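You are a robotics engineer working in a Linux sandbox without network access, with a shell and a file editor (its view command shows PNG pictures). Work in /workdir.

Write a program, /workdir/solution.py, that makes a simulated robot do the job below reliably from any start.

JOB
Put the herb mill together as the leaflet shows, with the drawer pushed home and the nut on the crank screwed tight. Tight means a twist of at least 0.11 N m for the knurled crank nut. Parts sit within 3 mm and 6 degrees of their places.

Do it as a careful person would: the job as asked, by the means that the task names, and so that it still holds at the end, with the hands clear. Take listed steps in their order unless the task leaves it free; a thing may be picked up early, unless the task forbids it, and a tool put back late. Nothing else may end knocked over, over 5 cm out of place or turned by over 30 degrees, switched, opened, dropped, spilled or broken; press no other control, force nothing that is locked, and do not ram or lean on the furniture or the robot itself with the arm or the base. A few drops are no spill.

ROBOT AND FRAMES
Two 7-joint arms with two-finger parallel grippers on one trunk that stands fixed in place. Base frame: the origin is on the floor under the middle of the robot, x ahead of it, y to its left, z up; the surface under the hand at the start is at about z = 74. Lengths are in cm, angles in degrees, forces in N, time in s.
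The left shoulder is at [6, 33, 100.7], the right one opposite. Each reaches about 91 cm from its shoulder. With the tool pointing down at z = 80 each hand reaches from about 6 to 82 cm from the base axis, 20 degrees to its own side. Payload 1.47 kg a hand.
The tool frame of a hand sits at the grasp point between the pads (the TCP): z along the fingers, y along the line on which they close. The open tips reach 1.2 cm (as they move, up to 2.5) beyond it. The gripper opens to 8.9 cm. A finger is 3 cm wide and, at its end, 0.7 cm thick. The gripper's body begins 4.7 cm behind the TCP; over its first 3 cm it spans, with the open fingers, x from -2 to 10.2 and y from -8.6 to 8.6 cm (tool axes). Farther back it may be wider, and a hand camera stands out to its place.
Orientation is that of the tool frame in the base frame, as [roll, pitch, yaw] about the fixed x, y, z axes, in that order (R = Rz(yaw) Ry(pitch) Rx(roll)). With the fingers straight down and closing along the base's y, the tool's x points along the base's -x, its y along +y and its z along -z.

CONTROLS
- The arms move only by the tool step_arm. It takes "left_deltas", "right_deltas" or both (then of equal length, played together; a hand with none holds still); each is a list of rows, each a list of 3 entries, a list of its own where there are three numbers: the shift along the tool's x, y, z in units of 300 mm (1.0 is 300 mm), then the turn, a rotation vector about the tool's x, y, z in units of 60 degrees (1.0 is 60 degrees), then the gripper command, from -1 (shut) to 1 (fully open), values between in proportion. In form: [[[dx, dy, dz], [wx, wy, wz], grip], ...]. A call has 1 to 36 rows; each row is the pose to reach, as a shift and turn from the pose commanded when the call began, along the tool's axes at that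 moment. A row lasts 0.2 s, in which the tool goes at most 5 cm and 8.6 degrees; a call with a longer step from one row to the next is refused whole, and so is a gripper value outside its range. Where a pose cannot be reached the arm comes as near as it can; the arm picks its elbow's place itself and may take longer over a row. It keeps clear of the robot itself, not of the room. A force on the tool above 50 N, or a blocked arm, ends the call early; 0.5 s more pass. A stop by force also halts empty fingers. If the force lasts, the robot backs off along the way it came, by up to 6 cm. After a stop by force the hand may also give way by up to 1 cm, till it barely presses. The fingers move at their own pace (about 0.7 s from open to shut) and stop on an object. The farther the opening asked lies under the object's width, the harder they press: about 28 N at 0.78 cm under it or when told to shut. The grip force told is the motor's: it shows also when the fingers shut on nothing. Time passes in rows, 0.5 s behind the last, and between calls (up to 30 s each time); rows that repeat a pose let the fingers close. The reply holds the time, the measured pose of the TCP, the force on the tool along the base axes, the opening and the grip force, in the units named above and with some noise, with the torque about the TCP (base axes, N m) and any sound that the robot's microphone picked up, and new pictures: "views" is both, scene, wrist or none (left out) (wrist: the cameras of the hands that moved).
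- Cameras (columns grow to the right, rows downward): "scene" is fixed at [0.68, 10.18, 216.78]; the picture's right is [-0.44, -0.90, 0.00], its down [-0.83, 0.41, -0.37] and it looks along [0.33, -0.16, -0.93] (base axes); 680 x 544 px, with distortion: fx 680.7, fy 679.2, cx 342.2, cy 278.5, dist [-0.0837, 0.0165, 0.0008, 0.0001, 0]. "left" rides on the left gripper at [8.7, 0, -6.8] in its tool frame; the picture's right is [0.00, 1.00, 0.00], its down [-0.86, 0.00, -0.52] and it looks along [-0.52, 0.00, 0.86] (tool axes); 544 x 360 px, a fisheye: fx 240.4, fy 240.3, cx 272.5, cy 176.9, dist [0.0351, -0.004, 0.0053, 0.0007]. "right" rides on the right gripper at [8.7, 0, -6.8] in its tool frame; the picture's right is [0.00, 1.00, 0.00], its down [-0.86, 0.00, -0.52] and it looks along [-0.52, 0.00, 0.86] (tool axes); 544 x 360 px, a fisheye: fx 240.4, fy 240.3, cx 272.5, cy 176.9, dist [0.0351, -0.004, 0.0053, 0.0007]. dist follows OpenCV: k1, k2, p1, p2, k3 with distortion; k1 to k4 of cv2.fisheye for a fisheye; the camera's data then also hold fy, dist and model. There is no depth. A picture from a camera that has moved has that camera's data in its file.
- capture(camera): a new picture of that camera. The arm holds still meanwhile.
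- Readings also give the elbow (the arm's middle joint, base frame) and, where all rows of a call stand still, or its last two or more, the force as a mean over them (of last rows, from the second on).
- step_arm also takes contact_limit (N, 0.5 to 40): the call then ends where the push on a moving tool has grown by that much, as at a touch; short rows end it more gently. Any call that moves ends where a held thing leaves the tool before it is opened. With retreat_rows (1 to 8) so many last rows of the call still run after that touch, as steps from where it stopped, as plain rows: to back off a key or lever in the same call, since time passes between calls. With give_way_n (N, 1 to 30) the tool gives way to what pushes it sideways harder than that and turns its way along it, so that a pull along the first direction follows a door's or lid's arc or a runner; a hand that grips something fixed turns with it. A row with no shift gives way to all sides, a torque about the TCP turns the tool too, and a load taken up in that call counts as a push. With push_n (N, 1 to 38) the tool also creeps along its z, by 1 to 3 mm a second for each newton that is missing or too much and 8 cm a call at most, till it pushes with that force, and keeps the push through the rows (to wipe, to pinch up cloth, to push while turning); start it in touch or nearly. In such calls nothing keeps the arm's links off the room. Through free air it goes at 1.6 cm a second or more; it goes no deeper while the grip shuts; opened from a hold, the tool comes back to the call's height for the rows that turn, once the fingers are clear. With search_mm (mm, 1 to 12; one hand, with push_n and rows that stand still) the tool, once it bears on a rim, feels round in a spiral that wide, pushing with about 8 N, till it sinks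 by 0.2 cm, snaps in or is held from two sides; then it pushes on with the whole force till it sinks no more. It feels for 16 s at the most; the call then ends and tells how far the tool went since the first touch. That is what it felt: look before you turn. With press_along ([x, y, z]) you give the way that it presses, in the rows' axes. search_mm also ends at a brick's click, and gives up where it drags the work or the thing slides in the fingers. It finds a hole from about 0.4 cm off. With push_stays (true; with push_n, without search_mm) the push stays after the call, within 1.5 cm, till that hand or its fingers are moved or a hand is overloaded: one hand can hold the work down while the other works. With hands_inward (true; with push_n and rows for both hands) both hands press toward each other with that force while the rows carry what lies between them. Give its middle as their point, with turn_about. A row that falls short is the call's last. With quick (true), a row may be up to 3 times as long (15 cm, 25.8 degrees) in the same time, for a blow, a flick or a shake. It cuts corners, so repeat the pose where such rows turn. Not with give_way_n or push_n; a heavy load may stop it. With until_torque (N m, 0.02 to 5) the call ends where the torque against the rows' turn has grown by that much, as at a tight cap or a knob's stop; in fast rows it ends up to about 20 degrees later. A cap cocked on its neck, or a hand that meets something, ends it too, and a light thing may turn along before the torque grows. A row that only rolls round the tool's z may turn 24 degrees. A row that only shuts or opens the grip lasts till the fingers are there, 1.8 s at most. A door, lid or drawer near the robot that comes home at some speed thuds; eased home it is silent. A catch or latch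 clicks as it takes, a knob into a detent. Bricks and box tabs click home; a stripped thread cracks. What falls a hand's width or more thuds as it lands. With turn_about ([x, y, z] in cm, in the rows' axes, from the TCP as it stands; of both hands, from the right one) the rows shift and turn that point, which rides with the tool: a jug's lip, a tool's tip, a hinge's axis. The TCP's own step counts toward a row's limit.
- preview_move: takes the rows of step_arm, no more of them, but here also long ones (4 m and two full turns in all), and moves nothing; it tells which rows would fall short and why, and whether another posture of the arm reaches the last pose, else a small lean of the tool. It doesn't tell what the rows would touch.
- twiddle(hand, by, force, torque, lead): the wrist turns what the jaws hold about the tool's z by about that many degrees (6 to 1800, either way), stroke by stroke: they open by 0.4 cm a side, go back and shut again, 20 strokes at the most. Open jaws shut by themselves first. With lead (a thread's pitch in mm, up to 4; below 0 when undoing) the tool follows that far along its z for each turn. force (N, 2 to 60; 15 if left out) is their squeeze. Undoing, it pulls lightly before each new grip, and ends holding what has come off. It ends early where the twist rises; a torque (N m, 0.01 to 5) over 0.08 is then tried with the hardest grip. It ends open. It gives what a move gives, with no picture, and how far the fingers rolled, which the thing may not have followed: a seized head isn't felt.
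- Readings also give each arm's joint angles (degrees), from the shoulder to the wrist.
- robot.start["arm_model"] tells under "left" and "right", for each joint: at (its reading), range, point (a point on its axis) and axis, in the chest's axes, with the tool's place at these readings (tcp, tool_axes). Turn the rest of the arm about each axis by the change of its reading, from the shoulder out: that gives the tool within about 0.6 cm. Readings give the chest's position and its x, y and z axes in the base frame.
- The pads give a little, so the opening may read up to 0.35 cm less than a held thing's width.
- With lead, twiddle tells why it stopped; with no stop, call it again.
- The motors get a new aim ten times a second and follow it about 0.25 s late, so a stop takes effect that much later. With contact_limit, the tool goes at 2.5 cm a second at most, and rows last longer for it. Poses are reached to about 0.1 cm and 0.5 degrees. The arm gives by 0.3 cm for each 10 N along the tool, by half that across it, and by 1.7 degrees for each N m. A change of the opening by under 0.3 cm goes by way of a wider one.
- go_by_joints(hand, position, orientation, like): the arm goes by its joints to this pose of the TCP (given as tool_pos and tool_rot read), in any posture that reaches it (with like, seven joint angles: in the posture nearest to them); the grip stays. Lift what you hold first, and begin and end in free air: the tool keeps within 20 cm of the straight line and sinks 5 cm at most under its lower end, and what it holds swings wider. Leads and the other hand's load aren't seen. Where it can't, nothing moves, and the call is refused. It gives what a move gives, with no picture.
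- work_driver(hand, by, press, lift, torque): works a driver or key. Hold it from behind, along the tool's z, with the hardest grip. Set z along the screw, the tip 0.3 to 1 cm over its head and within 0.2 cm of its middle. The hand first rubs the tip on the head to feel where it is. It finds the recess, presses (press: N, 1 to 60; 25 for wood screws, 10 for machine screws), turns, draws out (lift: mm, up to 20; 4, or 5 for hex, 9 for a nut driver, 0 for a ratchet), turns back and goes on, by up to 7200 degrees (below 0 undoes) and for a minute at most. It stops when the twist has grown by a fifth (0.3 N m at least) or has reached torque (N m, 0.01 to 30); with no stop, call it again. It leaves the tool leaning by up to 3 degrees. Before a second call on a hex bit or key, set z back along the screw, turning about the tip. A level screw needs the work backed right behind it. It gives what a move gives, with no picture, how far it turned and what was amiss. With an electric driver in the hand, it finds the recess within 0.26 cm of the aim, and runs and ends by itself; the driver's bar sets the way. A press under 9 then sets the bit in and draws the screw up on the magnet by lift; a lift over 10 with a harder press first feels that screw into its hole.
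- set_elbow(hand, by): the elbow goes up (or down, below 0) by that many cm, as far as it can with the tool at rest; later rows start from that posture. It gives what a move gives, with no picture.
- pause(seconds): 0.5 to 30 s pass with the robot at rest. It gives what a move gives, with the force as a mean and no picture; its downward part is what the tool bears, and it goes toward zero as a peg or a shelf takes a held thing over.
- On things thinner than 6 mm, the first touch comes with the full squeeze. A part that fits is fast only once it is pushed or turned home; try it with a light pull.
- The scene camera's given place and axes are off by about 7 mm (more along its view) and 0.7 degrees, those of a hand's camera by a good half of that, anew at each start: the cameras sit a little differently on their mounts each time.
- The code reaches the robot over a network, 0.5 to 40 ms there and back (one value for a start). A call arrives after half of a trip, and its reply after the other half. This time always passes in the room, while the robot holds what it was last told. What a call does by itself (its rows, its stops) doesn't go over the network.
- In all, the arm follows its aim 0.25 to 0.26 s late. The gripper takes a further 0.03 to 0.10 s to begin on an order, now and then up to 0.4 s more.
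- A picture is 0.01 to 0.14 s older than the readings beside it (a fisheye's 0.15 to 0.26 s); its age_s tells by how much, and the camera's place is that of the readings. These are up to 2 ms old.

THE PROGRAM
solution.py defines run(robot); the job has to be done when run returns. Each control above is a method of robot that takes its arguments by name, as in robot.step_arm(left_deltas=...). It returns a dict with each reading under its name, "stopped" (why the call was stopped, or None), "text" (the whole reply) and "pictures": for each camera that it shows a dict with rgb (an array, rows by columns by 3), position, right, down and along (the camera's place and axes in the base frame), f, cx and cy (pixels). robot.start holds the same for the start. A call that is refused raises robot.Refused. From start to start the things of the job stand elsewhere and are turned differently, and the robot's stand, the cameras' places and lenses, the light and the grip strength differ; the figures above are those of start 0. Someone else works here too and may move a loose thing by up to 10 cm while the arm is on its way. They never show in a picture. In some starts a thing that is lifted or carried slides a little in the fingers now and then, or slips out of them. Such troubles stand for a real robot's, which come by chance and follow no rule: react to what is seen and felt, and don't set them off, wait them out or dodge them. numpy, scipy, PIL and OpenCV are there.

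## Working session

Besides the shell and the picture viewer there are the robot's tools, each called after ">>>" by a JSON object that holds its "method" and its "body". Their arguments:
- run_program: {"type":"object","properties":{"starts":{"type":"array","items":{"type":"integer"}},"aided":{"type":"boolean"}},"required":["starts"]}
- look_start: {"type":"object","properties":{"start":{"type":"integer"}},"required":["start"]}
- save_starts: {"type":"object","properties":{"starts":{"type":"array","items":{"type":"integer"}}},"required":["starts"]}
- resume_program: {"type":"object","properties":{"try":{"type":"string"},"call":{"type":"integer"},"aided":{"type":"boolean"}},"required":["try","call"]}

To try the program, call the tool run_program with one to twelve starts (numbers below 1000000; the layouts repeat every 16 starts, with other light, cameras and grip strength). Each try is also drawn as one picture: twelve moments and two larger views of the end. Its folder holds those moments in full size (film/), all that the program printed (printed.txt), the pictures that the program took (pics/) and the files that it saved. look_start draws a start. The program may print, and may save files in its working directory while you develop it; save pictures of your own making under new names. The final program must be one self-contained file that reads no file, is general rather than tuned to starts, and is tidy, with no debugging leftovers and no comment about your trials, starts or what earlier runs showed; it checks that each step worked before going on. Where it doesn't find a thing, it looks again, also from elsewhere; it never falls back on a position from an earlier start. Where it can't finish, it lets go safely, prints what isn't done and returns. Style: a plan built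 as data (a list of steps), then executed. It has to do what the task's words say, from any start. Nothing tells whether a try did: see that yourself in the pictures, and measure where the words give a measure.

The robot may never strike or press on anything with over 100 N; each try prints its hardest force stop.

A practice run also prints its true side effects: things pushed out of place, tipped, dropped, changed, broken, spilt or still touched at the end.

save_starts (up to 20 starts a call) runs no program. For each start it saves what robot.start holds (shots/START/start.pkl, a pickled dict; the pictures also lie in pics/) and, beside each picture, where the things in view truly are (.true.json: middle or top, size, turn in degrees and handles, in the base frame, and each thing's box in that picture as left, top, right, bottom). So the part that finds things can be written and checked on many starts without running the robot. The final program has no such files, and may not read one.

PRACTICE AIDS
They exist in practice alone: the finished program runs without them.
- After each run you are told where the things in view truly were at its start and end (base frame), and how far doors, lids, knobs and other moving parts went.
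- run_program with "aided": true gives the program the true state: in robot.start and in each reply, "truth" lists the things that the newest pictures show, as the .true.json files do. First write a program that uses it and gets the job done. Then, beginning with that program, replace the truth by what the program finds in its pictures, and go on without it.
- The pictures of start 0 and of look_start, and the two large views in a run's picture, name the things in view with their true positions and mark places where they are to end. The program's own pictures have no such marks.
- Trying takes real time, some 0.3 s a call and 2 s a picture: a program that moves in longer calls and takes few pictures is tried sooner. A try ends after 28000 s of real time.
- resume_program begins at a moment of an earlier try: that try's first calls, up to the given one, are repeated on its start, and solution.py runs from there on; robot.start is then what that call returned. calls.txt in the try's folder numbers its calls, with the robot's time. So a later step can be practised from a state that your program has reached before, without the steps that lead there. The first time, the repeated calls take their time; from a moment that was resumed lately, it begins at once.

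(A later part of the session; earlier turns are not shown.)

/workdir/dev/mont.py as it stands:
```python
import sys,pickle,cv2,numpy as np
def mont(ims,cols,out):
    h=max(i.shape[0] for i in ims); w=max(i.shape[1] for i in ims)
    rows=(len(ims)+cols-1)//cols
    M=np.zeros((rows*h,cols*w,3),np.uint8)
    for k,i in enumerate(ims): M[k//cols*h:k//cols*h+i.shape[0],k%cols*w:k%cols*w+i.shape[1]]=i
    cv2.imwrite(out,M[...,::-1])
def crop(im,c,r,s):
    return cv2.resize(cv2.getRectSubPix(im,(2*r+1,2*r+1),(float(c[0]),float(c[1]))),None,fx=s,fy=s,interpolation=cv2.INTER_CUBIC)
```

```bash
cd /workdir && cat src/5_scene.py; cat /tmp/m197.py
```

```text
# ---------------------------------------------------------------------------------------- scene

SEARCH_ORDER = (SPINDLE, DRAWER, HOPPER, COVER, CRANK, RING, NUT)

# The doubt about a pose in a fit: three shifts and three turns.
FLAT, FREE = (0.5, 0.5, 0, 0, 0, 5), (0.5, 0.5, 0.4, 6, 6, 5)
NEAR, SLIDING = (0.03, 0.03, 0.02, 0.5, 0.5, 0.5), (0.3, 0.03, 0.4, 0.5, 5, 0.5)

# Points on the label of the body's front, and points on the dark rim to both sides of it.
LABEL = np.array([[[side * x, -5.47, z] for side, x, z in product((1, -1), np.linspace(*span, 6), (7.5, 7.8, 8.1, 8.4))]
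                  for span in ((0.3, 3.2), (4.2, 5))])


def is_flat(pose):
    return tilt_of(pose) < 0.1


def stamp(heights, points):
    np.maximum.at(heights, cells_of(points), points[:, 2])


def area_of(points, margin=0.0):
    """The cells of the table under the convex hull of some points."""
    area = np.zeros(GRID, np.uint8)
    cv2.fillConvexPoly(area, cv2.convexHull(np.stack(cells_of(points)[::-1], axis=-1).astype(np.int32)), 1)
    return cv2.dilate(area, disc(margin)) > 0


def label_evidence(views, body):
    """Above zero if the brass label that marks the front is on the -y face, below if that face is plain."""
    points, evidence = place(body, LABEL), 0.0
    for view in views:
        sight = origin(view.eye) - points.mean(axis=(0, 1))
        weight = 30 * (-(sight @ body[:3, 1]) / norm(sight) - 0.2) / norm(sight)
        if weight > 0 and view.shows(points.reshape(-1, 3)).all():
            label, beside = view.colours(view.project(points)).mean(axis=1)
            evidence += weight * ((label - beside) @ [1, 1, -2] / (beside.sum() + 30) - 0.1)
    return evidence


class Scene:
    """What has been seen of the table and the things on it."""

    def __init__(self):
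        self.poses = {}
        self.seated = {}
        self.fallen = {}
        self.boards = []
        self.stand = self.stand_board = None
        self.complete = False
        self.ground = np.full(GRID, TABLE, np.float32)
        self.table = np.ones(GRID, bool)
        self.bare = np.zeros(GRID, bool)

    def pose(self, name):
        """Loose things are kept in the base frame, seated parts in the body's."""
        return self.poses[BODY] @ self.seated[name] if name in self.seated else self.poses[name]

    def seat(self, name, pose):
        self.poses.pop(name, None)
        self.seated[name] = inverse(self.poses[BODY]) @ pose

    def forget(self, name):
        self.poses.pop(name, None)
        self.seated.pop(name, None)

    def lose(self, name, pose):
        """Notes that a part lies in some unknown way near a pose."""
        self.fallen[name] = place(pose, SHAPES[name].middle)

    def loose(self):
        return [name for name in self.poses if name != BODY]

    def mill(self):
        return [BODY, *self.seated]

    def movable(self):
        """Everything but a spindle that waits in its stand: there is no other place to put that."""
        return [name for name in self.poses if name != SPINDLE] + list(self.seated)

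    def things(self, without=()):
        things = [(SHAPES[name], self.pose(name)) for name in [*self.poses, *self.seated] if name not in without]
        return things if self.stand is None else things + [(STAND, self.stand)]

    def heights(self, margin, without=()):
        """The top of everything on the table, widened by a margin."""
        heights = self.ground.copy()
        for shape, pose in self.things(without):
            stamp(heights, place(pose, shape.skin(0.2)))
        return cv2.dilate(heights, disc(margin))

    def ceiling(self):
        """What a travelling hand stays above. Parts not yet found may be anywhere."""
        return np.maximum(self.heights(2.0), np.float32(TABLE + (0 if self.complete else TALLEST_PART)))

    def map_table(self, views):
        """Finds the table top, the wall beside it, the leaflet and the two boards."""
        overview = Overview(views, [place(pose, shape.points) for shape, pose in self.things(self.loose())])
        foreign = overview.foreign()
        wood = cv2.morphologyEx(np.uint8(foreign < 0.3), cv2.MORPH_OPEN, disc(1))
        _, patches, sizes, _ = cv2.connectedComponentsWithStats(wood)
        if len(sizes) < 2:
            raise Setback("the table top is not in view")
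        self.bare = patches == 1 + sizes[1:, cv2.CC_STAT_AREA].argmax()
        self.table = area_of(CELLS[self.bare])
        self.ground = np.full(GRID, TABLE, np.float32)
        self.map_wall()
        self.map_leaflet(overview, foreign)
        self.map_boards(overview)

    def search_boards(self, overview):
        found = overview.search_shape(BOARD, [standing(0, 0, yaw) for yaw in range(0, 180, 3)], self.table, 2)
        fits = [(score, *fit(overview.views, BOARD, pose, FLAT, (4, 3, 2))) for score, pose in found]
        return [pose for score, pose, support in fits if score > 0.5 or (score > 0.2 and support > 0.67)]

    def map_boards(self, overview):
        self.boards = self.search_boards(overview)
        self.follow_stand(self.boards)
        for board in self.boards:
            outside = (np.abs(place(inverse(board), CELLS)) - BOARD.high)[..., :2].max(axis=-1)
            self.ground[outside < 0.1] = TABLE + BOARD_RIM
            self.ground[outside < -0.6] = TABLE + BOARD_FLOOR

    def follow_stand(self, boards):
        """The spindle's stand goes where its board goes. Returns whether it has moved."""
        before = self.stand_board
        near = [] if before is None else [board for board in boards if norm(origin(board) - origin(before)) < 22]
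        for board in near[:1]:
            board = board @ turn(z=180 * round(wrap(yaw_of(before) - yaw_of(board)) / 180))
            stand = board @ inverse(before) @ self.stand
            if norm(origin(stand) - origin(self.stand)) > 0.5:
                self.stand, self.stand_board = stand, board
                return True
        return False

    def map_wall(self):
        rows = np.flatnonzero((np.abs(CELLS[:, 0, 0] - 60) < 16) & self.table.any(axis=1))
        edge = np.polyfit(CELLS[rows, 0, 0], [CELLS[row, self.table[row], 1].max() for row in rows], 1)
        self.ground[CELLS[..., 1] > np.maximum(np.polyval(edge, CELLS[..., 0]), 56)] = TABLE + WALL_TOP

    def map_leaflet(self, overview, foreign):
        """The leaflet stands behind the work and leans back. Its foot has wood in front and at both ends."""
        chart = np.pad(2 * foreign - 1, BORDER)
        sheet = [(x, y, 0) for x in (0.5, 1.5, 3) for y in range(-20, 21, 2)]
        around = [(-x, y, 0) for x, y, _ in sheet] + [(x, y, 0) for x in (-1, 0, 1) for y in (-23, -22, 22, 23)]
        opposite = -chart

        def terms(pose):
            return [(chart, p[:2]) for p in place(pose, sheet)] + [(opposite, p[:2]) for p in place(pose, around)]

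        allowed = self.table & (CELLS[..., 0] > 70)
        for score, foot in overview.search([standing(0, 0, yaw) for yaw in range(-20, 21, 2)], terms, allowed, 1):
            if score > 0.5:
                x, y, _ = np.moveaxis(place(inverse(foot), CELLS), -1, 0)
                under = (np.abs(y) < 22) & (x > -0.5)
                self.ground[under] = TABLE + np.minimum(2 * x[under] + 2, LEAFLET_TOP)

    def search_body(self, views):
        """Where the body roughly stands. Its turn is known up to quarter turns, unless it was seen before."""
        starts = [standing(0, 0, yaw) for yaw in range(0, 90, 5)]
        for score, body in Overview(views).search_shape(SHAPES[BODY], starts, self.table, 1):
            if score > 0.24:
                before = yaw_of(self.poses.get(BODY, body))
                return body @ turn(z=90 * round(wrap(before - yaw_of(body)) / 90))
        return None

    def best_turn(self, name, views, pose, covers):
        """Turns a nearly round thing about its axis till its small features match."""
        detail, turns = DETAILS[name]
        trials = [fit(views, detail, pose @ turn(z=by), (0, 0, 0, 0, 0, 3), (2,),
                      [*covers, (SHAPES[name], pose @ turn(z=by))], pose) for by in turns]
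        return max(trials, key=lambda trial: trial[1])[0]

    def measure(self, name, views, pose, slack, reaches=(5, 3, 2, 2), pivot=None, held=()):
        """Fits one thing to the views, minding what stands in front of it. Returns its pose and support."""
        covers = [(shape, at) for shape, at in [*self.things([name]), *held] if norm(origin(at) - origin(pose)) < 25]
        pivot = shift(*place(pose, SHAPES[name].middle)) if pivot is None else pivot
        return fit(views, SHAPES[name], pose, slack, reaches, covers, pivot)

    def in_plain_sight(self, name, view):
        """Whether a thing is near, seen from well above and not behind another."""
        points, eye = place(self.pose(name), SHAPES[name].points[::5]), origin(view.eye)
        sight = eye - points.mean(axis=0)
        seen = view.shows(points)
        for shape, at in self.things([name]):
            seen &= ~shape.hides(place(inverse(at), points), place(inverse(at), eye))
        return seen.mean() > 0.7 and norm(sight) < 40 and sight[2] > 0.65 * norm(sight)

    def over_body(self):
        return area_of(place(self.pose(BODY), Box(5.45, 5.45, 0).corners()))

    def lay_flat(self, name, pose):
        """The pose in which a part stands on the table, a board or its stand."""
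        ground = self.ground[cells_of(place(pose, SHAPES[name].middle))] - TABLE
        floor = STAND_FLOOR if name == SPINDLE else BOARD_FLOOR if ground > 0.4 else 0
        return standing(*origin(pose)[:2], yaw_of(pose), TABLE + floor)

    def clashes(self, name, pose):
        skin = place(pose, SHAPES[name].skin(0.4))
        return any(shape.holds(place(inverse(at), skin), 0.1).mean() > 0.03
                   for shape, at in self.things([name]) if shape is not STAND or name != SPINDLE)

    def match(self, name, views, pose):
        """Fits a part freely, and standing flat if that is as good. Returns (support, pose)."""
        middle = place(pose, [SHAPES[name].middle])
        views = sorted((view for view in views if view.shows(middle)[0]),
                       key=lambda view: norm(origin(view.eye) - middle[0]))[:4]
        if not views:
            return 0.0, pose
        pose, support = self.measure(name, views, pose, FREE, (4, 3, 2, 2))
        flat = self.lay_flat(name, pose)
        if tilt_of(pose) < 15 and abs(pose[2, 3] - flat[2, 3]) < 1.5:
            level = tilt_of(pose) < 2.5 and abs(pose[2, 3] - flat[2, 3]) < 0.45
            flat, flat_support = self.measure(name, views, flat, FLAT, (2, 2))
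            if flat_support > support - (0.15 if level else 0.05):
                return max(support, flat_support), flat
        return support, pose

    def find_part(self, name, overview, area, hints):
        """The best match for a part that stands about upright in an area, as (support, pose)."""
        shape = SHAPES[name]
        yaws = np.arange(0, 360, 80 / norm(shape.high - shape.low)) if name in (DRAWER, CRANK) else (0,)
        floors = (STAND_FLOOR,) if name == SPINDLE else (0, BOARD_FLOOR)
        starts = [lying(name, np.eye(4), 0, 0, yaw, TABLE + floor) for yaw in yaws for floor in floors]
        found = [pose for _, pose in overview.search_shape(shape, starts, area, 10) if not self.clashes(name, pose)]
        matches = [self.match(name, overview.views, pose) for pose in hints + found[:4]]
        return max(matches, key=lambda match: match[0], default=(0.0, None))

    def start_hunt(self, name, views):
        """Edges on the leaflet, the wall, the stand and the rims of the boards tell nothing about a lost part."""
        rims = cv2.morphologyEx(self.ground, cv2.MORPH_GRADIENT, disc(0.25)) > 0.1
        dull = rims | (self.ground > TABLE + 2) | (cv2.erode(np.uint8(self.table), disc(2)) == 0)
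        ignored = [np.c_[CELLS[dull][:, :2], np.minimum(self.ground[dull], TABLE + LEAFLET_TOP)]]
        ignored += [] if self.stand is None else [place(self.stand, STAND.skin(0.2))]
        strays = [Strays(view, self.things([name]), np.vstack(ignored)) for view in views]
        return Hunt(SHAPES[name], strays, self.heights(0.25, [name]))

    def suspects(self, name, views):
        """The few spots at which the views show most signs of something unknown."""
        hunt, density = self.start_hunt(name, views), np.zeros(GRID)
        area = self.table & (cv2.dilate(self.ground, disc(2)) < TABLE + 2)
        density[area] = hunt.density(area)
        peaks = np.argwhere((density == cv2.dilate(density, disc(5))) & (density > 0.01))
        peaks = sorted(map(tuple, peaks), key=lambda cell: -density[cell])[:3]
        return [np.r_[CELLS[cell][:2], hunt.heights[cell] + 1.5] for cell in peaks]

    def hunt(self, name, views, point, radius):
        """The likeliest poses of a part near a point, however it lies or leans, as (score, support, pose)."""
        shape, things, hunt = SHAPES[name], self.things([name]), self.start_hunt(name, views)
        area = norm((CELLS - point)[..., :2]) < radius
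        poses = hunt.search(area, [np.eye(4), *PARTS[name].fallen], 5)
        if self.over_body()[cells_of(point)]:
            poses += seats_of(name, self.pose(BODY))
        if name == SPINDLE and self.stand is not None and norm((origin(self.stand) - point)[:2]) < radius:
            poses.append(self.stand)
        if name == RING:
            poses += [pose @ shift(z=2 * shape.middle[2]) @ UPSIDE_DOWN for pose in poses[:1]]
            poses = [self.best_turn(RING, views, self.match(RING, views, pose)[1], things) for pose in poses]
        matches = [self.match(name, views, pose) for pose in poses]
        hits = [(hunt.score_of(pose), support, pose) for support, pose in matches]
        return sorted(hits, key=lambda hit: -hit[0] * hit[1])

    def note(self, name, pose):
        """Enters a part that has been found, be it loose, in its stand or in its seat."""
        self.poses[name] = pose
        self.fallen.pop(name, None)
        if name != NUT and tilt_of(pose) < 10 and norm(origin(pose) - place(self.pose(BODY), PARTS[name].seat)) < 0.3:
            self.seat(name, pose)
        elif name == SPINDLE and is_flat(pose):
            self.square_with_board()

    def square_with_board(self):
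        """The spindle's square is too small to make out. In its stand it is taken to be square with the board."""
        x, y, z = origin(self.poses[SPINDLE])
        self.stand_board = min(self.boards, key=lambda pose: norm(origin(pose) - (x, y, z)), default=np.eye(4))
        self.stand = self.poses[SPINDLE] = standing(x, y, yaw_of(self.stand_board), z)

    def find_parts(self, views):
        """Finds the upright loose parts anew. Returns the names of those not found.

        Of the parts that have fallen, only the spindle cannot be mistaken for upright when it is not.
        """
        earlier = {name: self.poses.pop(name) for name in self.loose()}
        overview = Overview(views, [place(pose, shape.points) for shape, pose in self.things() if shape is not STAND])
        area = self.table & (self.ground < TABLE + 2) & ~self.over_body()
        sought = [name for name in SEARCH_ORDER if name not in self.seated]
        for name in (name for name in sought if name not in self.fallen or name == SPINDLE):
            support, pose = self.find_part(name, overview, area, [earlier[name]] if name in earlier else [])
            if support > 0.5:
                self.note(name, pose)
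        return [name for name in sought if name not in self.poses]
import sys,glob,os,cv2,numpy as np
sys.path.insert(0,'dev')
from mont import mont
run,a,b,out=sys.argv[1],int(sys.argv[2]),int(sys.argv[3]),sys.argv[4]
fs=sorted([f for f in glob.glob(f'runs/{run}/pics/*.png') if a<=int(os.path.basename(f).split('_')[0])<=b and (len(sys.argv)<6 or sys.argv[5] in f)],key=lambda f:int(os.path.basename(f).split('_')[0]))
ims=[]
for f in fs[:12]:
    im=cv2.imread(f)[...,::-1].copy(); cv2.putText(im,os.path.basename(f),(5,20),0,0.6,(255,255,0),2); ims.append(im)
mont(ims,3,out)
```

```bash
cd /workdir && cat src/2b_parts.py; ls runs/033_start214/pics | grep png | sort -n | tr '\n' ' '; wc -l runs/033_start214/calls.txt; head -20 runs/033_start214/calls.txt
```

```text
# ---------------------------------------------------------------------------- the mill and the hand

BODY, DRAWER, RING, SPINDLE = "body", "drawer", "ring burr", "spindle"
HOPPER, COVER, CRANK, NUT = "hopper", "cover", "crank", "nut"

COLLAR = Lathe([(2.78, 9), (2.78, 9.7)], [(2.35, 9), (2.35, 9.7)], slot=0.5)
LUGS = Box((2.2, 2.85), 0.35, (0, 0.58)), Box((-2.85, -2.2), 0.35, (0, 0.58))

# Each origin is at the foot. The body's mouth and the drawer's knob face -y, the crank's arm is along x.
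SHAPES = {
    BODY: Shape(Box(6.58, 6.58, (0, 1.1)), Box(5.18, 5.18, (1.1, 7)), Box(5.45, 5.45, (7, 9)), COLLAR),
    DRAWER: Shape(Box(3.6, (-3.66, -2.91), (0, 4.4)), Box(2.42, (-2.91, 5.55), (0, 0.37)),
                  Box((2.42, 2.8), (-2.91, 6.1), (0, 3.88)), Box((-2.8, -2.42), (-2.91, 6.1), (0, 3.88)),
                  Box(2.42, (5.55, 6.1), (0, 3.88)),
                  Lathe([(0.48, 3.66), (0.48, 4.72), (0.98, 4.73), (0.98, 6.07)], pose=shift(z=2.15) @ turn(x=90))),
    RING: Shape(Lathe([(2.25, 0), (2.25, 2.2)], [(1.58, 0), (1.77, 2.2)]), *LUGS),
    SPINDLE: Shape(Lathe([(0.48, 0), (0.48, 2)]), Lathe([(1.45, 2), (1.45, 2.2), (0.7, 4.1)]),
                   Lathe([(0.58, 4.1), (0.58, 10.74)]), Box(0.41, 0.41, (10.74, 11.67)),
                   Lathe([(0.38, 11.67), (0.38, 12.85), (0.3, 12.96)])),
    HOPPER: Shape(Lathe([(2.67, 0), (2.67, 1.45), (3, 2.6), (3, 5.6)],
                        [(2.42, 0), (2.42, 0.9), (1.85, 0.91), (1.85, 1.04), (2.38, 1.39), (2.75, 2.6), (2.75, 5.6)])),
    COVER: Shape(Lathe([(2.6, 0), (2.6, 0.57), (3, 0.58), (3, 1.08), (1.31, 1.09), (1.31, 2.44)],
                       [(0.61, 0), (0.61, 2.44)])),
    CRANK: Shape(Box(1.08, (0.48, 1.08), (0, 0.9)), Box(1.08, (-1.08, -0.48), (0, 0.9)),
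                 Box((0.48, 1.08), 0.48, (0, 0.9)), Box((-1.08, -0.48), 0.48, (0, 0.9)), Box((1.08, 8), 0.72, (0, 0.3)),
                 Lathe([(1, 0.3), (1.2, 1), (1.2, 3.3), (0.8, 3.8)], pose=shift(x=7.35))),
    NUT: Shape(Lathe([(1, 0), (1, 0.49), (1.4, 0.5), (1.4, 1.47), (1.22, 1.79)], [(0.46, 0), (0.46, 1.4), (0, 1.41)])),
}
STAND = Shape(Lathe([(2.6, -0.2), (2.6, 2)]))
BOARD_FLOOR, BOARD_RIM, STAND_FLOOR, BODY_TOP, TALLEST_PART, TALLEST_MILL = 0.8, 1.1, 1.0, 9.0, 14.0, 22.0
BOARD = Shape(Box(13.5, 10, (0, BOARD_RIM)))
LEAFLET_TOP, WALL_TOP = 27, 40

# The small features that tell how a thing is turned, and the turns to try.
DETAILS = {BODY: (Shape(COLLAR), (0, 90)), RING: (Shape(*LUGS), range(0, 180, 6))}
DEPTHS = (0.45, 0.15)


@dataclass(frozen=True)
class Grip:
    """A way to take a part: the spot in its own frame that lies between the pads, and the yaws about it."""
    spot: tuple
    width: float
    opening: float
    yaws: tuple = tuple(range(0, 360, 15))
    fits: bool = True

    def tool(self, yaw=0, lean=0, aside=0, depth=DEPTHS[0]):
        """The tool's pose in the part's frame, with the finger tips at some depth beyond the spot."""
        return shift(*self.spot) @ turn(z=yaw) @ turn(y=lean) @ turn(x=180) @ shift(aside, 0, depth - tip(self.width))


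@dataclass(frozen=True)
class Part:
    """How a part goes into the mill, in the body's frame, and how it may lie after a fall.

    It begins to enter lead_in before its seat. Within last_gap of the seat it is past every rim.
    slide is how far it can slide down through the fingers before they close on a thinner end.
    """
    seat: tuple
    lead_in: float
    last_gap: float
    yaws: tuple
    grips: tuple
    fallen: tuple = ()
    lean: float = 0
    slide: float = 0
    twists: tuple = ()
    way: tuple = (0, 0, -1)
    nose: tuple = (0, 0, 0)


ROUND, SQUARELY = tuple(range(0, 360, 45)), (0, 90, 180, 270)
ON_SIDE, UPSIDE_DOWN = turn(x=90), turn(x=180)
PARTS = {
    DRAWER: Part((0, -2.29, 2.2), 9.3, 0.3, (0,),
                 (Grip((0, -1.2, 1.95), 5.6, 8, (90, 270)), Grip((0, 5.83, 2.25), 0.55, 3, (0, 180), fits=False)),
                 (turn(y=90), turn(y=-90), UPSIDE_DOWN), way=(0, 1, 0), nose=(0, 6.1, 0)),
    RING: Part((0, 0, 9), 1.0, 0.35, (0, 180), (Grip((0, 0, 1.35), 4.5, 7),),
               (ON_SIDE, UPSIDE_DOWN), twists=(3, -3, 7, -7)),
    SPINDLE: Part((0, 0, 7), 2.6, 0.8, ROUND,
                  (Grip((0, 0, 8.95), 1.2, 3.6), Grip((0, 0, 6.5), 1.2, 3),
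                   Grip((0, 0, 0.3), 1, 3, fits=False), Grip((0, 0, 11.4), 1.1, 3, fits=False)),
                  (turn(x=95.7),), lean=70, slide=2.5),
    HOPPER: Part((0, 0, 10.2), 1.3, 0.45, ROUND, (Grip((0, 0, 3.65), 6, 8.4),), (ON_SIDE, UPSIDE_DOWN)),
    COVER: Part((0, 0, 15.2), 5.1, 0.3, ROUND, (Grip((0, 0, 1.75), 2.6, 5), Grip((0, 0, 0.83), 6, 8.4, fits=False)),
                (turn(x=141), UPSIDE_DOWN)),
    CRANK: Part((0, 0, 17.75), 2.5, 0.45, SQUARELY,
                (Grip((0, 0, 0.6), 2.2, 4.7, (0, 180)), Grip((7.35, 0, 1.95), 2.4, 5, fits=False)),
                (ON_SIDE, turn(x=-90), turn(y=160)), twists=(10, -10, 20, 30, 40, -20, -30, -40)),
    NUT: Part((0, 0, 18.68), 1.7, 0.2, ROUND, (Grip((0, 0, 1), 2.8, 5),), (ON_SIDE, UPSIDE_DOWN)),
}


def seats_of(name, body):
    return [body @ shift(*PARTS[name].seat) @ turn(z=yaw) for yaw in PARTS[name].yaws]


def resting(name, pose, level=TABLE):
    """A pose moved up or down till the part touches a level."""
    return shift(z=level - place(pose, SHAPES[name].points)[:, 2].min()) @ pose


def lying(name, attitude, x, y, yaw, level=TABLE):
    """The pose in which a part rests in some attitude with its middle over a point."""
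    return resting(name, standing(x, y, yaw) @ attitude @ shift(*-SHAPES[name].middle), level)


FULL_OPENING = 8.9


def tip(width):
    """How far the finger tips reach beyond the TCP at an opening."""
    return float(np.interp(width, [0.35, 1.46, 3, 4.5, 6, 7.46, 8.9], [2.48, 2.54, 2.5, 2.35, 2.1, 1.74, 1.24]))


def finger_blocks(width):
    """Both fingers with their linkage, in the tool frame."""
    half, end = width / 2, tip(width)
    sizes = [(1.5, 0.8, (end - 3.3, end)), (1.6, 2.0, (end - 4.8, end - 3.3)), (1.7, 4.2, (-4.7, end - 4.8))]
    return [Box(x, sorted((side * half, side * (half + thick))), z) for x, thick, z in sizes for side in (1, -1)]


@lru_cache(maxsize=None)
def hand_cloud(width):
    """Points all over the fingers, knuckles, palm, camera and wrist, in the tool frame."""
    body = (Box(2.2, 5.3 + 0.4 * width, (-9, -3.4)), Box((-5, 4), 5.5, (-17, -7.7)),
            Box((3, 10.8), 3, (-12.5, -5.5)), Box(5, 5, (-24, -17)))
    return np.vstack([Shape(box).skin(0.6) for box in finger_blocks(width)] + [Shape(box).skin(1.1) for box in body])
000_left.png 000_right.png 000_scene.png 008_left.png 009_right.png 012_left.png 013_right.png 015_left.png 016_right.png 019_left.png 020_right.png 025_left.png 028_left.png 030_left.png 034_right.png 037_right.png 039_right.png 043_left.png 046_left.png 048_left.png 063_left.png 068_right.png 080_right.png 097_right.png 101_left.png 103_left.png 106_left.png 108_left.png 127_left.png 129_left.png 143_left.png 144_right.png 146_left.png 147_right.png 149_left.png 150_right.png 152_left.png 153_right.png 157_right.png 159_right.png 162_right.png 164_right.png 166_right.png 169_right.png 172_right.png 185_left.png 186_right.png 188_left.png 189_right.png 191_left.png 192_right.png 194_left.png 195_right.png 200_left.png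 204_right.png 208_left.png 209_right.png 211_left.png 212_right.png 214_left.png 215_right.png 217_left.png 218_right.png 223_left.png 227_right.png 231_left.png 232_right.png 234_left.png 235_right.png 237_left.png 238_right.png 240_left.png 241_right.png 246_left.png 250_right.png 254_left.png 255_right.png 257_left.png 258_right.png 260_left.png 261_right.png 263_left.png 264_right.png 268_left.png 273_right.png 276_left.png 277_right.png 279_left.png 280_right.png 282_left.png 283_right.png 286_left.png 287_right.png 291_left.png 295_right.png 299_left.png 300_right.png 302_left.png 303_right.png 305_left.png 306_right.png 308_left.png 309_right.png 313_left.png 318_right.png 321_left.png 322_right.png 324_left.png 325_right.png 327_left.png 328_right.png 330_left.png 331_right.png 336_left.png 340_right.png 343_left.png 344_right.png 346_left.png 347_right.png 349_left.png 350_right.png 353_left.png 354_right.png 358_left.png 362_right.png 365_left.png 366_right.png 369_left.png 370_right.png 372_left.png 373_right.png 375_left.png 376_right.png 380_left.png 383_right.png 387_left.png 388_right.png 390_left.png 391_right.png 393_left.png 394_right.png 396_left.png 397_right.png 401_left.png 406_right.png 409_left.png 410_right.png 412_left.png 413_right.png 415_left.png 416_right.png 418_left.png 419_right.png 423_left.png 428_right.png 438_right.png 443_right.png 446_left.png 448_left.png 458_left.png 467_left.png 469_left.png 471_left.png 481_left.png 582_left.png 583_right.png 585_left.png 586_right.png 588_left.png 589_right.png 591_left.png 592_right.png 597_right.png 599_right.png 601_right.png 603_right.png 605_right.png 615_right.png 713_left.png 714_right.png 716_left.png 717_right.png 719_left.png 720_right.png 722_left.png 723_right.png 727_left.png 729_left.png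 739_left.png 836_left.png 837_right.png 839_left.png 840_right.png 842_left.png 843_right.png 845_left.png 846_right.png 850_right.png 852_right.png 864_left.png 865_right.png 867_left.png 868_right.png 870_left.png 871_right.png 873_left.png 874_right.png 878_right.png 880_right.png 882_right.png 884_right.png 886_right.png 888_right.png 890_right.png 904_right.png 906_right.png 916_right.png 1012_left.png 1013_right.png 1015_left.png 1016_right.png 1018_left.png 1019_right.png 1021_left.png 1022_right.png 1027_left.png 1029_left.png 1039_left.png 1134_left.png 1135_right.png 1137_left.png 1138_right.png 1140_left.png 1141_right.png 1143_left.png 1144_right.png 1148_right.png 1150_right.png 1160_right.png 1258_left.png 1259_right.png 1261_left.png 1262_right.png 1264_left.png 1265_right.png 1268_left.png 1269_right.png 1273_left.png 1275_left.png 1282_left.png 1381_left.png 1382_right.png 1384_left.png 1385_right.png 1387_left.png 1388_right.png 1390_left.png 1391_right.png 1395_right.png 1397_right.png 1399_right.png 1401_right.png 1403_right.png 1413_right.png 1516_left.png 1517_right.png 1519_left.png 1520_right.png 1522_left.png 1523_right.png 1525_left.png 1526_right.png 1531_left.png 1533_left.png 1540_left.png 1628_left.png 1629_right.png 1631_left.png 1632_right.png 1634_left.png 1635_right.png 1638_left.png 1639_right.png 1643_right.png 1645_right.png 1653_right.png 1747_left.png 1748_right.png 1750_left.png 1751_right.png 1753_left.png 1754_right.png 1756_left.png 1757_right.png 1761_left.png 1763_left.png 1773_left.png 1868_left.png 1869_right.png 1871_left.png 1872_right.png 1874_left.png 1875_right.png 1877_left.png 1878_right.png 1882_right.png 1884_right.png 1893_right.png 1985_left.png 1986_right.png 1988_left.png 1989_right.png 1991_left.png 1992_right.png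 1994_left.png 1995_right.png 1999_left.png 2001_left.png 2010_left.png 2104_left.png 2105_right.png 2107_left.png 2108_right.png 2110_left.png 2111_right.png 2113_left.png 2114_right.png 2118_right.png 2120_right.png 2130_right.png 2231_left.png 2232_right.png 2234_left.png 2235_right.png 2237_left.png 2238_right.png 2240_left.png 2241_right.png 2245_left.png 2247_left.png 2259_left.png 2260_right.png 2262_left.png 2263_right.png 2265_left.png 2266_right.png 2268_left.png 2269_right.png 2273_left.png 2275_left.png 2277_left.png 2279_left.png 2281_left.png 2291_left.png 2387_left.png 2388_right.png 2390_left.png 2391_right.png 2393_left.png 2394_right.png 2396_left.png 2397_right.png 2401_right.png 2403_right.png 2341 runs/033_start214/calls.txt
1 6.2 s step_arm
2 7.4 s go_by_joints
3 13.5 s step_arm
4 15.8 s go_by_joints
5 18.4 s step_arm
6 18.4 s capture
7 18.4 s capture
8 21.3 s step_arm
9 21.3 s capture
10 21.3 s capture
11 24.7 s step_arm
12 24.7 s capture
13 24.7 s capture
14 27.6 s step_arm
15 27.6 s capture
16 27.6 s capture
17 32.5 s step_arm
18 33.8 s go_by_joints
19 36.9 s step_arm
20 36.9 s capture
```

```bash
cd /workdir && cat src/3_vision.py src/3b_hunt.py; cat dev/t36.py
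```

```text
# --------------------------------------------------------------------------------------- vision

MOUNT = np.array([[0, -0.8558, -0.5173, 8.68], [1, 0, 0, 0], [0, -0.5173, 0.8558, -6.76], [0, 0, 0, 1]])
IMAGE_CIRCLE, LAST_ROW = 262, 322


class View:
    """A picture from a hand camera. mounts holds the cameras' poses on the tools, as calibrated."""

    def __init__(self, picture, hand, tool, width, mounts):
        self.lens, self.hand, self.tool, self.width, self.mounts = picture, hand, tool, width, mounts
        self.image = cv2.GaussianBlur(picture["rgb"].astype(np.float32), (0, 0), 0.6)
        rows, columns = np.indices(self.image.shape[:2])
        self.framed = (np.hypot(columns - picture["cx"], rows - picture["cy"]) < IMAGE_CIRCLE)
        self.framed &= (rows > 4) & (rows < LAST_ROW)
        self.framed[:, [0, -1]] = False
        self.fingers = [place(tool, block.corners()) for block in finger_blocks(width)]

    @property
    def eye(self):
        return self.tool @ self.mounts[self.hand]

    def project(self, points):
        x, y, z = np.moveaxis(place(inverse(self.eye), points), -1, 0)
        radius = np.maximum(np.hypot(x, y), 1e-9)
        off_axis = np.minimum(np.arctan2(radius, z), 1.5)
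        scale = off_axis * np.polyval([*self.lens["dist"][::-1], 1], off_axis ** 2) / radius
        return np.stack([self.lens["f"] * scale * x + self.lens["cx"],
                         self.lens["fy"] * scale * y + self.lens["cy"]], axis=-1)

    def pixels_of(self, points):
        """The rows and columns of points, kept within the picture."""
        height, width = self.framed.shape
        columns, rows = np.moveaxis(self.project(points).round().astype(int), -1, 0)
        return np.clip(rows, 0, height - 1), np.clip(columns, 0, width - 1)

    def covered_by(self, clouds):
        """The pixels taken up by convex things, each given as points."""
        mask = np.zeros(self.framed.shape, np.uint8)
        for points in clouds:
            hull = cv2.convexHull(self.project(points).round().astype(np.int32))
            cv2.fillConvexPoly(mask, hull, 1)
            cv2.polylines(mask, [hull], True, 1, 5)
        return mask > 0

    def shows(self, points):
        """Which points lie in the picture and are not behind the fingers."""
        pixels = self.pixels_of(points)
        beside = np.abs(place(inverse(self.tool), points)[:, 1]) > self.width / 2 - 0.05
        return self.framed[pixels] & ~(beside & self.covered_by(self.fingers)[pixels])

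    def colours(self, pixels):
        pixels = pixels.astype(np.float32)
        return cv2.remap(self.image, pixels[..., 0], pixels[..., 1], cv2.INTER_CUBIC)

    def seek_edges(self, pixels, normals, reach):
        """Looks across each expected edge for a real one: how far off it is and how clear, 0 to 1."""
        steps = np.arange(-reach - 1, reach + 1.01, 0.5)
        line = pixels[:, None] + normals[:, None] * steps[:, None]
        along = normals[:, None, ::-1] * [1, -1]
        profile = sum(self.colours(line + k * along) for k in (-1, 0, 1)) / 3
        slope = norm(profile[:, 2:] - profile[:, :-2]) / (profile.mean(axis=(1, 2))[:, None] + 25)
        before, middle, after = slope[:, :-2], slope[:, 1:-1], slope[:, 2:]
        steps = steps[2:-2]
        merit = np.minimum(middle, 0.25) ** 0.7 * np.exp(-0.5 * (steps / (0.6 * reach)) ** 2)
        merit *= (middle > before) & (middle >= after)
        best = np.arange(len(pixels)), merit.argmax(axis=1)
        bend = np.minimum(before[best] - 2 * middle[best] + after[best], -1e-6)
        clarity = np.clip((middle[best] - 0.03) / 0.1, 0, 1) * (merit[best] > 0)
        return (steps[best[1]] + 0.25 * (before[best] - after[best]) / bend) * (clarity > 0), clarity

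    def match(self, shape, pose, reach, covers=()):
        """The shape's visible edge points, with how each one's picture moves across its edge."""
        eye = origin(self.eye)
        local, along = shape.edges(place(inverse(pose), eye))
        points, along = place(pose, local), along @ pose[:3, :3].T
        seen = self.shows(points)
        for other, at in [(shape, pose), *covers]:
            seen[seen] = ~other.hides(place(inverse(at), points[seen]), place(inverse(at), eye))
        points, along = points[seen], along[seen]
        pixels = self.project(points)
        moves = np.stack([self.project(points + 0.01 * axis) - pixels for axis in np.eye(3)], axis=1) / 0.01
        tangents = np.einsum("ni,nij->nj", along, moves)
        kept = norm(tangents) > 0.3 * self.lens["f"] / norm(points - eye)
        if not kept.any():
            return np.zeros((0, 3)), np.zeros((0, 3)), np.zeros(0), np.zeros(0)
        normals = tangents[kept, ::-1] * [-1, 1] / norm(tangents[kept])[:, None]
        gradients = np.einsum("nij,nj->ni", moves[kept], normals)
        return (points[kept], gradients, *self.seek_edges(pixels[kept], normals, reach))


def nudged(pose, change):
    return pose @ shift(*change[:3]) @ turn(*change[3:])


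def fit(views, shape, pose, slack, reaches=(5, 3, 2, 2), covers=(), pivot=None, mount_slack=None):
    """Moves a shape until its edges lie on those in the views.

    slack is the doubt about the pose: three shifts and three turns about the pivot. With mount_slack
    the cameras' mounts are corrected too. Returns the pose and the share of its edges that were found.
    """
    def effect(points, gradients, frame):
        turning = np.radians(np.cross(points - origin(frame), gradients))
        return np.c_[gradients @ frame[:3, :3], turning @ frame[:3, :3]]

    pivot = shift(*origin(pose)) if pivot is None else pivot
    offset, mounts = inverse(pivot) @ pose, views[0].mounts
    first_mounts = dict(mounts)
    doubts = np.r_[slack, mount_slack, mount_slack] if mount_slack else np.array(slack)
    stiffness, state, support = 0.3 / np.maximum(doubts, 1e-4) ** 2, np.zeros(len(doubts)), 0.0
    for reach in reaches:
        rows, gaps, clarities = [], [], []
        for view in views:
            points, gradients, gap, clarity = view.match(shape, pose, reach, covers)
            row = effect(points, gradients, nudged(pivot, state[:6]))
            if mount_slack:
                row = np.hstack([row] + [-effect(points, gradients, view.eye) * (view.hand == h) for h in HANDS])
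            rows.append(row), gaps.append(gap), clarities.append(clarity)
        rows, gaps, clarities = np.vstack(rows), np.concatenate(gaps), np.concatenate(clarities)
        if len(gaps) < 6:
            return pose, 0.0
        change = np.zeros(len(state))
        for _ in range(8):
            weights = clarities ** 2 / (1 + ((gaps - rows @ change) / (0.2 * reach)) ** 2)
            change = np.linalg.solve(rows.T @ (rows * weights[:, None]) + np.diag(stiffness),
                                     rows.T @ (weights * gaps) - stiffness * state)
        state += change
        pose = nudged(pivot, state[:6]) @ offset
        if mount_slack:
            mounts.update({h: nudged(first_mounts[h], c) for h, c in zip(HANDS, state[6:].reshape(2, 6))})
        support = np.mean(clarities * np.exp(-0.5 * ((gaps - rows @ change) / 0.8) ** 2))
    return pose, support


CELL, CORNER, GRID = 0.25, np.array([16.0, -72.0]), (352, 592)
CELLS = np.dstack([*(CORNER[:, None, None] + CELL * np.indices(GRID)), np.full(GRID, TABLE)])
LEVEL, DIRECTIONS, BORDER = 0.4, 8, 96


def cells_of(points):
    """Row and column in the maps of the table."""
    cells = np.round((np.asarray(points)[..., :2] - CORNER) / CELL).astype(int)
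    return tuple(np.moveaxis(np.clip(cells, 0, np.array(GRID) - 1), -1, 0))


def disc(radius):
    size = 2 * int(round(radius / CELL)) + 1
    return cv2.getStructuringElement(cv2.MORPH_ELLIPSE, (size, size))


def edge_field(colours, faint):
    """The cosine and sine of twice the direction of the edge at each pixel, scaled by its clarity."""
    light = np.log(colours + 25)
    dx, dy = (cv2.Sobel(light, cv2.CV_32F, *order, scale=1 / 8) for order in ((1, 0), (0, 1)))
    xx, xy, yy = (cv2.transform(a * b, np.ones((1, 3))) for a, b in ((dx, dx), (dx, dy), (dy, dy)))
    return np.array([yy - xx, -2 * xy]) / (xx + yy + faint ** 2)


class Overview:
    """Several views laid over each other on level planes, in which things are sought by their edges."""

    def __init__(self, views, solid=()):
        self.views, self.levels, self.directed = views, {}, {}
        self.masks = [np.float32(view.framed & ~view.covered_by([*view.fingers, *solid])) for view in views]

    def flattened(self, z):
        """Each view's colours on the plane at a height, with a weight for how well it sees there."""
        rows, columns = np.indices((GRID[0] // 8, GRID[1] // 8)) * 8 + 3.5
        points = np.stack([CORNER[0] + CELL * rows, CORNER[1] + CELL * columns, np.full_like(rows, z)], axis=-1)
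        for view, mask in zip(self.views, self.masks):
            sight = origin(view.eye) - points
            coarse = np.dstack([view.project(points), (sight[..., 2] / norm(sight)) ** 3]).astype(np.float32)
            x, y, weight = cv2.split(cv2.resize(coarse, GRID[::-1]))
            yield (cv2.remap(view.image, x, y, cv2.INTER_LINEAR, borderMode=cv2.BORDER_REPLICATE),
                   weight * cv2.remap(mask, x, y, cv2.INTER_NEAREST))

    def edge_map(self, level, direction):
        """How clearly an edge runs in one direction on one level; edges across it count against it."""
        if level not in self.levels:
            total, weights = 0, 0.3
            for colours, weight in self.flattened(TABLE + level * LEVEL):
                total, weights = total + weight * edge_field(colours, 0.08), weights + weight
            self.levels[level] = total / weights
        if (level, direction) not in self.directed:
            cosine, sine, _ = towards(360 * direction / DIRECTIONS).tolist()
            chart = sine * self.levels[level][1] - cosine * self.levels[level][0]
            self.directed[level, direction] = np.pad(chart, BORDER)
        return self.directed[level, direction]

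    def outline_terms(self, shape, pose):
        """The maps and offsets that score a shape's level edges, as seen from above."""
        eye = place(inverse(pose), origin(pose) + 200 * UP)
        points, along = shape.edges(eye)
        kept = (np.abs(along @ pose[2, :3]) < 0.4) & ~shape.hides(points, eye)
        points, along = place(pose, points[kept]), along[kept] @ pose[:3, :3].T
        every = len(points) // 120 + 1
        return [(self.edge_map(round((point[2] - TABLE) / LEVEL), round(heading(way) * DIRECTIONS / 180) % DIRECTIONS),
                 point[:2]) for point, way in zip(points[::every], along[::every])]

    def search(self, poses, terms, allowed, count):
        """Slides each pose over the table and returns the best few places as (score, pose)."""
        best, which = np.full(GRID, -1, np.float32), np.zeros(GRID, int)
        for index, pose in enumerate(poses):
            score, summands = np.zeros(GRID, np.float32), terms(pose)
            for chart, offset in summands:
                row, column = BORDER + np.round(offset / CELL).astype(int)
                score += chart[row:row + GRID[0], column:column + GRID[1]]
            score /= len(summands)
            which[score > best] = index
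            np.maximum(best, score, out=best)
        best[~allowed] = -1
        peaks = np.argwhere((best == cv2.dilate(best, np.ones((13, 13)))) & (best > 0.05))
        peaks = sorted(map(tuple, peaks), key=lambda cell: -best[cell])[:count]
        return [(best[cell], shift(*CORNER + CELL * np.array(cell)) @ poses[which[cell]]) for cell in peaks]

    def search_shape(self, shape, poses, allowed, count):
        return self.search(poses, lambda pose: self.outline_terms(shape, pose), allowed, count)

    def foreign(self):
        """How much each spot differs in hue from the table top, from 0 to 1."""
        colours, weights = map(np.array, zip(*self.flattened(TABLE)))
        hues = (colours[..., 0] - colours[..., 2]) / (colours.sum(axis=-1) + 10)
        for hand in {view.hand for view in self.views}:
            own = [view.hand == hand for view in self.views]
            hues[own] /= np.percentile(hues[own][weights[own] > 0.4], 75)
        differences = np.clip(3 * np.abs(hues - 1) - 1.2, 0, 1)
        return ((weights * differences).sum(axis=0) + 0.02) / (weights.sum(axis=0) + 0.02)


@lru_cache(maxsize=None)
def sketches(shape, count=200, size=40):
    """A shape's visible edges from all round: the directions, a few points and tangents for each, and a weight."""
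    z, angle = np.linspace(-0.995, 0.995, count), 2.4 * np.arange(count)
    directions = np.c_[np.sqrt(1 - z ** 2) * np.cos(angle), np.sqrt(1 - z ** 2) * np.sin(angle), z]
    edges, lengths = [], []
    for direction in directions:
        eye = shape.middle + 25 * direction
        points, along = shape.edges(eye)
        seen = np.flatnonzero(~shape.hides(points, eye) & (np.abs(along @ direction) < 0.85))
        chosen = seen[np.linspace(0, len(seen) - 1, size).astype(int)]
        edges.append([points[chosen] - shape.middle, along[chosen]])
        lengths.append(len(seen))
    return directions.astype(np.float32), np.array(edges, np.float32), np.array(lengths) / np.mean(lengths)


class Strays:
    """The sharp edges in a view that neither a known thing nor the ignored points account for."""

    def __init__(self, view, things, ignored):
        self.view, self.eye, self.fields = view, np.float32(origin(view.eye)), {}
        known, depth = np.zeros(view.framed.shape, np.uint8), np.full(view.framed.shape, 50, np.float32)
        for shape, pose in things:
            skin = place(pose, shape.skin(0.2))
            known[view.pixels_of(view.match(shape, pose, 2, things)[0])] = 1
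            np.minimum.at(depth, view.pixels_of(skin), norm(skin - self.eye))
        usable = view.framed & ~view.covered_by(view.fingers)
        self.depth = np.where(usable, cv2.erode(depth, np.ones((3, 3))) + 0.8, 0)
        known[view.pixels_of(ignored[self.sees(ignored)])] = 1
        edges = np.dstack(edge_field(view.image, 1))
        slope = np.sqrt(norm(edges)) + 1e-6
        clarity = np.clip((slope - 0.7 * cv2.GaussianBlur(slope, (0, 0), 3) - 0.012) / 0.03, 0, 1)
        self.edges = edges * (clarity * (usable & (cv2.dilate(known, np.ones((5, 5))) == 0)) / slope ** 2)[..., None]

    def sees(self, points):
        return norm(points - self.eye) < self.depth[self.view.pixels_of(points)]

    def density(self, points):
        """How many stray edges there are round each point, and whether the point is in sight."""
        seen = self.sees(points)
        return seen * cv2.GaussianBlur(norm(self.edges), (0, 0), 10)[self.view.pixels_of(points)], seen

    def score(self, shape, middles, turns, blur):
        """How well many poses of a shape agree with the edges, and whether each is in the picture."""
        if blur not in self.fields:
            field = cv2.GaussianBlur(self.edges, (0, 0), blur) * max(blur, 1.2)
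            self.fields[blur] = field / np.maximum(norm(field), 1)[..., None]
        view, scores = self.view, np.zeros(len(middles))
        framed = view.framed[view.pixels_of(middles)]
        middles, turns = middles[framed], turns[framed]
        directions, edges, weights = sketches(shape)
        nearest = (np.einsum("ni,nij->nj", self.eye - middles, turns) @ directions.T).argmax(axis=1)
        back = np.ascontiguousarray(turns.transpose(0, 2, 1))
        points = edges[nearest, 0] @ back + middles[:, None]
        moves = np.stack([view.project(middles + 0.1 * axis) - view.project(middles) for axis in np.eye(3)], axis=1)
        u, v = np.moveaxis(edges[nearest, 1] @ (back @ np.float32(moves)), -1, 0)
        pixels = view.pixels_of(points)
        cosine, sine = np.moveaxis(self.fields[blur][pixels], -1, 0)
        agreement = ((u * u - v * v) * cosine + 2 * u * v * sine) / (u * u + v * v + 1e-9)
        seen = norm(points - self.eye) < self.depth[pixels]
        scores[framed] = weights[nearest] * np.mean(seen * (agreement - 0.1), axis=1)
        return scores, framed


class Hunt:
    """Seeks a shape that rests on something and may be turned any way.

    Many poses are drawn where there are stray edges; the best of them are varied in ever smaller steps.
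    """
    DRAWS = 36000
    ROUNDS = (1200, 0.6, 4), (600, 0.45, 3), (300, 0.3, 2), (100, 0.2, 1.5), (40, 0.12, 1), (20, 0.08, 1)
    chance = np.random.default_rng(0)

    def __init__(self, shape, strays, heights):
        self.shape, self.strays, self.heights = shape, strays, cv2.erode(heights, disc(0.6))
        self.hull = np.float32(shape.points[::len(shape.points) // 80 + 1] - shape.middle)
        self.size = norm(self.hull).max()

    def score(self, middles, turns, blur):
        total, count = np.sum([each.score(self.shape, middles, turns, blur) for each in self.strays], axis=0)
        return total / np.maximum(count, 3)

    def score_of(self, pose):
        return self.score(place(pose, [self.shape.middle]), pose[None, :3, :3], 1)[0]

    def drop(self, spots, turns, blur):
        """Lets each pose down till it touches. Returns rows of its middle and its score."""
        rows = []
        for first in range(0, len(spots), 4000):
            at, matrices = spots[first:first + 4000], np.float32(turns[first:first + 4000].as_matrix())
            points = self.hull @ matrices.transpose(0, 2, 1)
            levels = np.max(self.heights[cells_of(points[..., :2] + at[:, None])] - points[..., 2], axis=1)
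            middles = np.float32(np.c_[at, levels])
            rows.append(np.c_[middles, self.score(middles, matrices, blur)])
        return np.vstack(rows)

    def density(self, area):
        points = np.c_[CELLS[area][:, :2], self.heights[area] + 1.5]
        total, count = np.sum([each.density(points) for each in self.strays], axis=0)
        return total / (count + 1)

    def draw(self, area, attitudes):
        odds = (self.density(area) + 0.01) ** 2
        spots = self.chance.choice(CELLS[area][:, :2], self.DRAWS, p=odds / odds.sum())
        yaws, rolls = self.chance.uniform(0, 2 * np.pi, (2, self.DRAWS // 2, 1)) * UP
        rests = np.array(attitudes)[self.chance.integers(len(attitudes), size=len(yaws)), :3, :3]
        at_rest = Rotation.from_rotvec(yaws) * Rotation.from_matrix(rests) * Rotation.from_rotvec(rolls)
        return spots, Rotation.concatenate([at_rest, Rotation.random(len(yaws), self.chance)])

    def search(self, area, attitudes, count):
        """The best few poses in an area that differ from each other."""
        spots, turns = self.draw(area, attitudes)
        for kept, step, blur in self.ROUNDS:
            rows = self.drop(spots, turns, blur)
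            order = np.argsort(-rows[:, 3])
            traits = np.c_[rows[:, :3], self.size * turns.apply(UP) / 2][order]
            leaders = order[np.sort(np.unique(np.round(traits / 1.2), axis=0, return_index=True)[1])[:kept]]
            parents = np.tile(leaders, 12 + 600 // kept)
            steps = step * self.chance.normal(size=(len(parents), 5))
            steps[:len(leaders)] = 0
            spots = rows[parents, :2] + steps[:, :2]
            ranked, turns = turns[order], Rotation.from_rotvec(steps[:, 2:] / self.size) * turns[parents]
        chosen = [0]
        for index, trait in enumerate(traits):
            if len(chosen) < count and norm(traits[chosen] - trait).min() > 0.8:
                chosen.append(index)
        return [shift(*traits[i, :3]) @ turn(*ranked[i].as_rotvec(degrees=True)) @ shift(*-self.shape.middle)
                for i in chosen]
from off import *
D,mounts=pickle.load(open('/workdir/runs/030_start197/scene67.pkl','rb'))
V,_=load('/workdir/runs/030_start197',lambda i,r:i==59)
def cam(p):
    c=np.eye(4); c[:3,:3]=np.array([p['right'],p['down'],p['along']]).T; c[:3,3]=p['position']; return c
given=inverse(V[0].tool)@cam(V[0].lens)
def view(n,w):
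    p=json.load(open(f'/workdir/runs/029_start197/pics/{n:03d}_left.json')); p['rgb']=cv2.imread(f'/workdir/runs/029_start197/pics/{n:03d}_left.png')[...,::-1].copy()
    return View(p,'left',cam(p)@inverse(given),w,mounts)
def scene():
    S=Scene(); S.__dict__.update(D); S.poses=dict(S.poses); S.square_with_board(); S.poses.pop(SPINDLE); S.poses.pop(RING,None); return S
S=scene(); print(origin(S.stand),origin(S.stand_board),yaw_of(S.stand_board))
for n,w in ((213,8.9),(215,3.6),(225,.8),(227,.8)):
    v=view(n,w); t=time.time(); o=Overview([v])
    f=o.search_shape(BOARD,[standing(0,0,y) for y in range(0,180,3)],S.table,2)
    print(n,origin(v.tool),[(round(float(s),2),origin(p)) for s,p in f],round(time.time()-t,1))
    S=scene(); b=S.search_boards(o,.3); print('   ',[(origin(p),yaw_of(p)) for p in b],S.follow_stand(b),origin(S.stand))
S=scene(); g=PARTS[SPINDLE].grips[0]; v0=view(215,3.6); tool=inverse(S.stand)@shift(z=-5)@v0.tool; print('grasp',origin(tool),tilt_of(tool))
ims=[]
for n in (225,227):
    v=view(n,.85); pose=v.tool@inverse(tool); pads=v.tool@shift(z=tip(1.2)-.5)
    print(n,'kept',S.measure(SPINDLE,[v],pose,NEAR,(3,2,2),pads)[1]); R=[]
    for sag in np.arange(0,3.6,.5):
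        T=[S.measure(SPINDLE,[v],shift(z=-sag)@pads@turn(y=sw)@inverse(pads)@pose,SLIDING,(7,4,3,2,2),pads) for sw in (0,12,-12)]; R+=T
        print('  ',sag,[(round(s,2),round(p[2,3]-pose[2,3],2),round(tilt_of(p),1)) for p,s in T])
    ims.append(overlay(v,[(SHAPES[SPINDLE],max(R,key=lambda r:r[1])[0])],500))
mont(ims,2,'/tmp/a.png')
# the lying spindle, with the stale stand and with the stand moved
vs=[view(n,8.9) for n in (291,294,296)]
for follow in (0,1):
    S=scene(); tour=[view(n,8.9) for n in (276,280,283,286)]
    S.ground=np.where(S.ground<76,74,S.ground).astype(np.float32); keep=S.stand,S.stand_board
    S.map_boards(Overview(tour))
    if not follow: S.stand,S.stand_board=keep
    print('follow',follow,origin(S.stand),[(round(a,2),round(b,2),place(p,SHAPES[SPINDLE].middle),round(tilt_of(p))) for a,b,p in S.hunt(SPINDLE,vs,np.array([75,35,76.]),10)[:3]])
```

```bash
cd /workdir && python /tmp/m197.py 033_start214 127 172 /tmp/a.png right; python /tmp/m197.py 033_start214 423 481 /tmp/b.png
```

```text
(no output)
```

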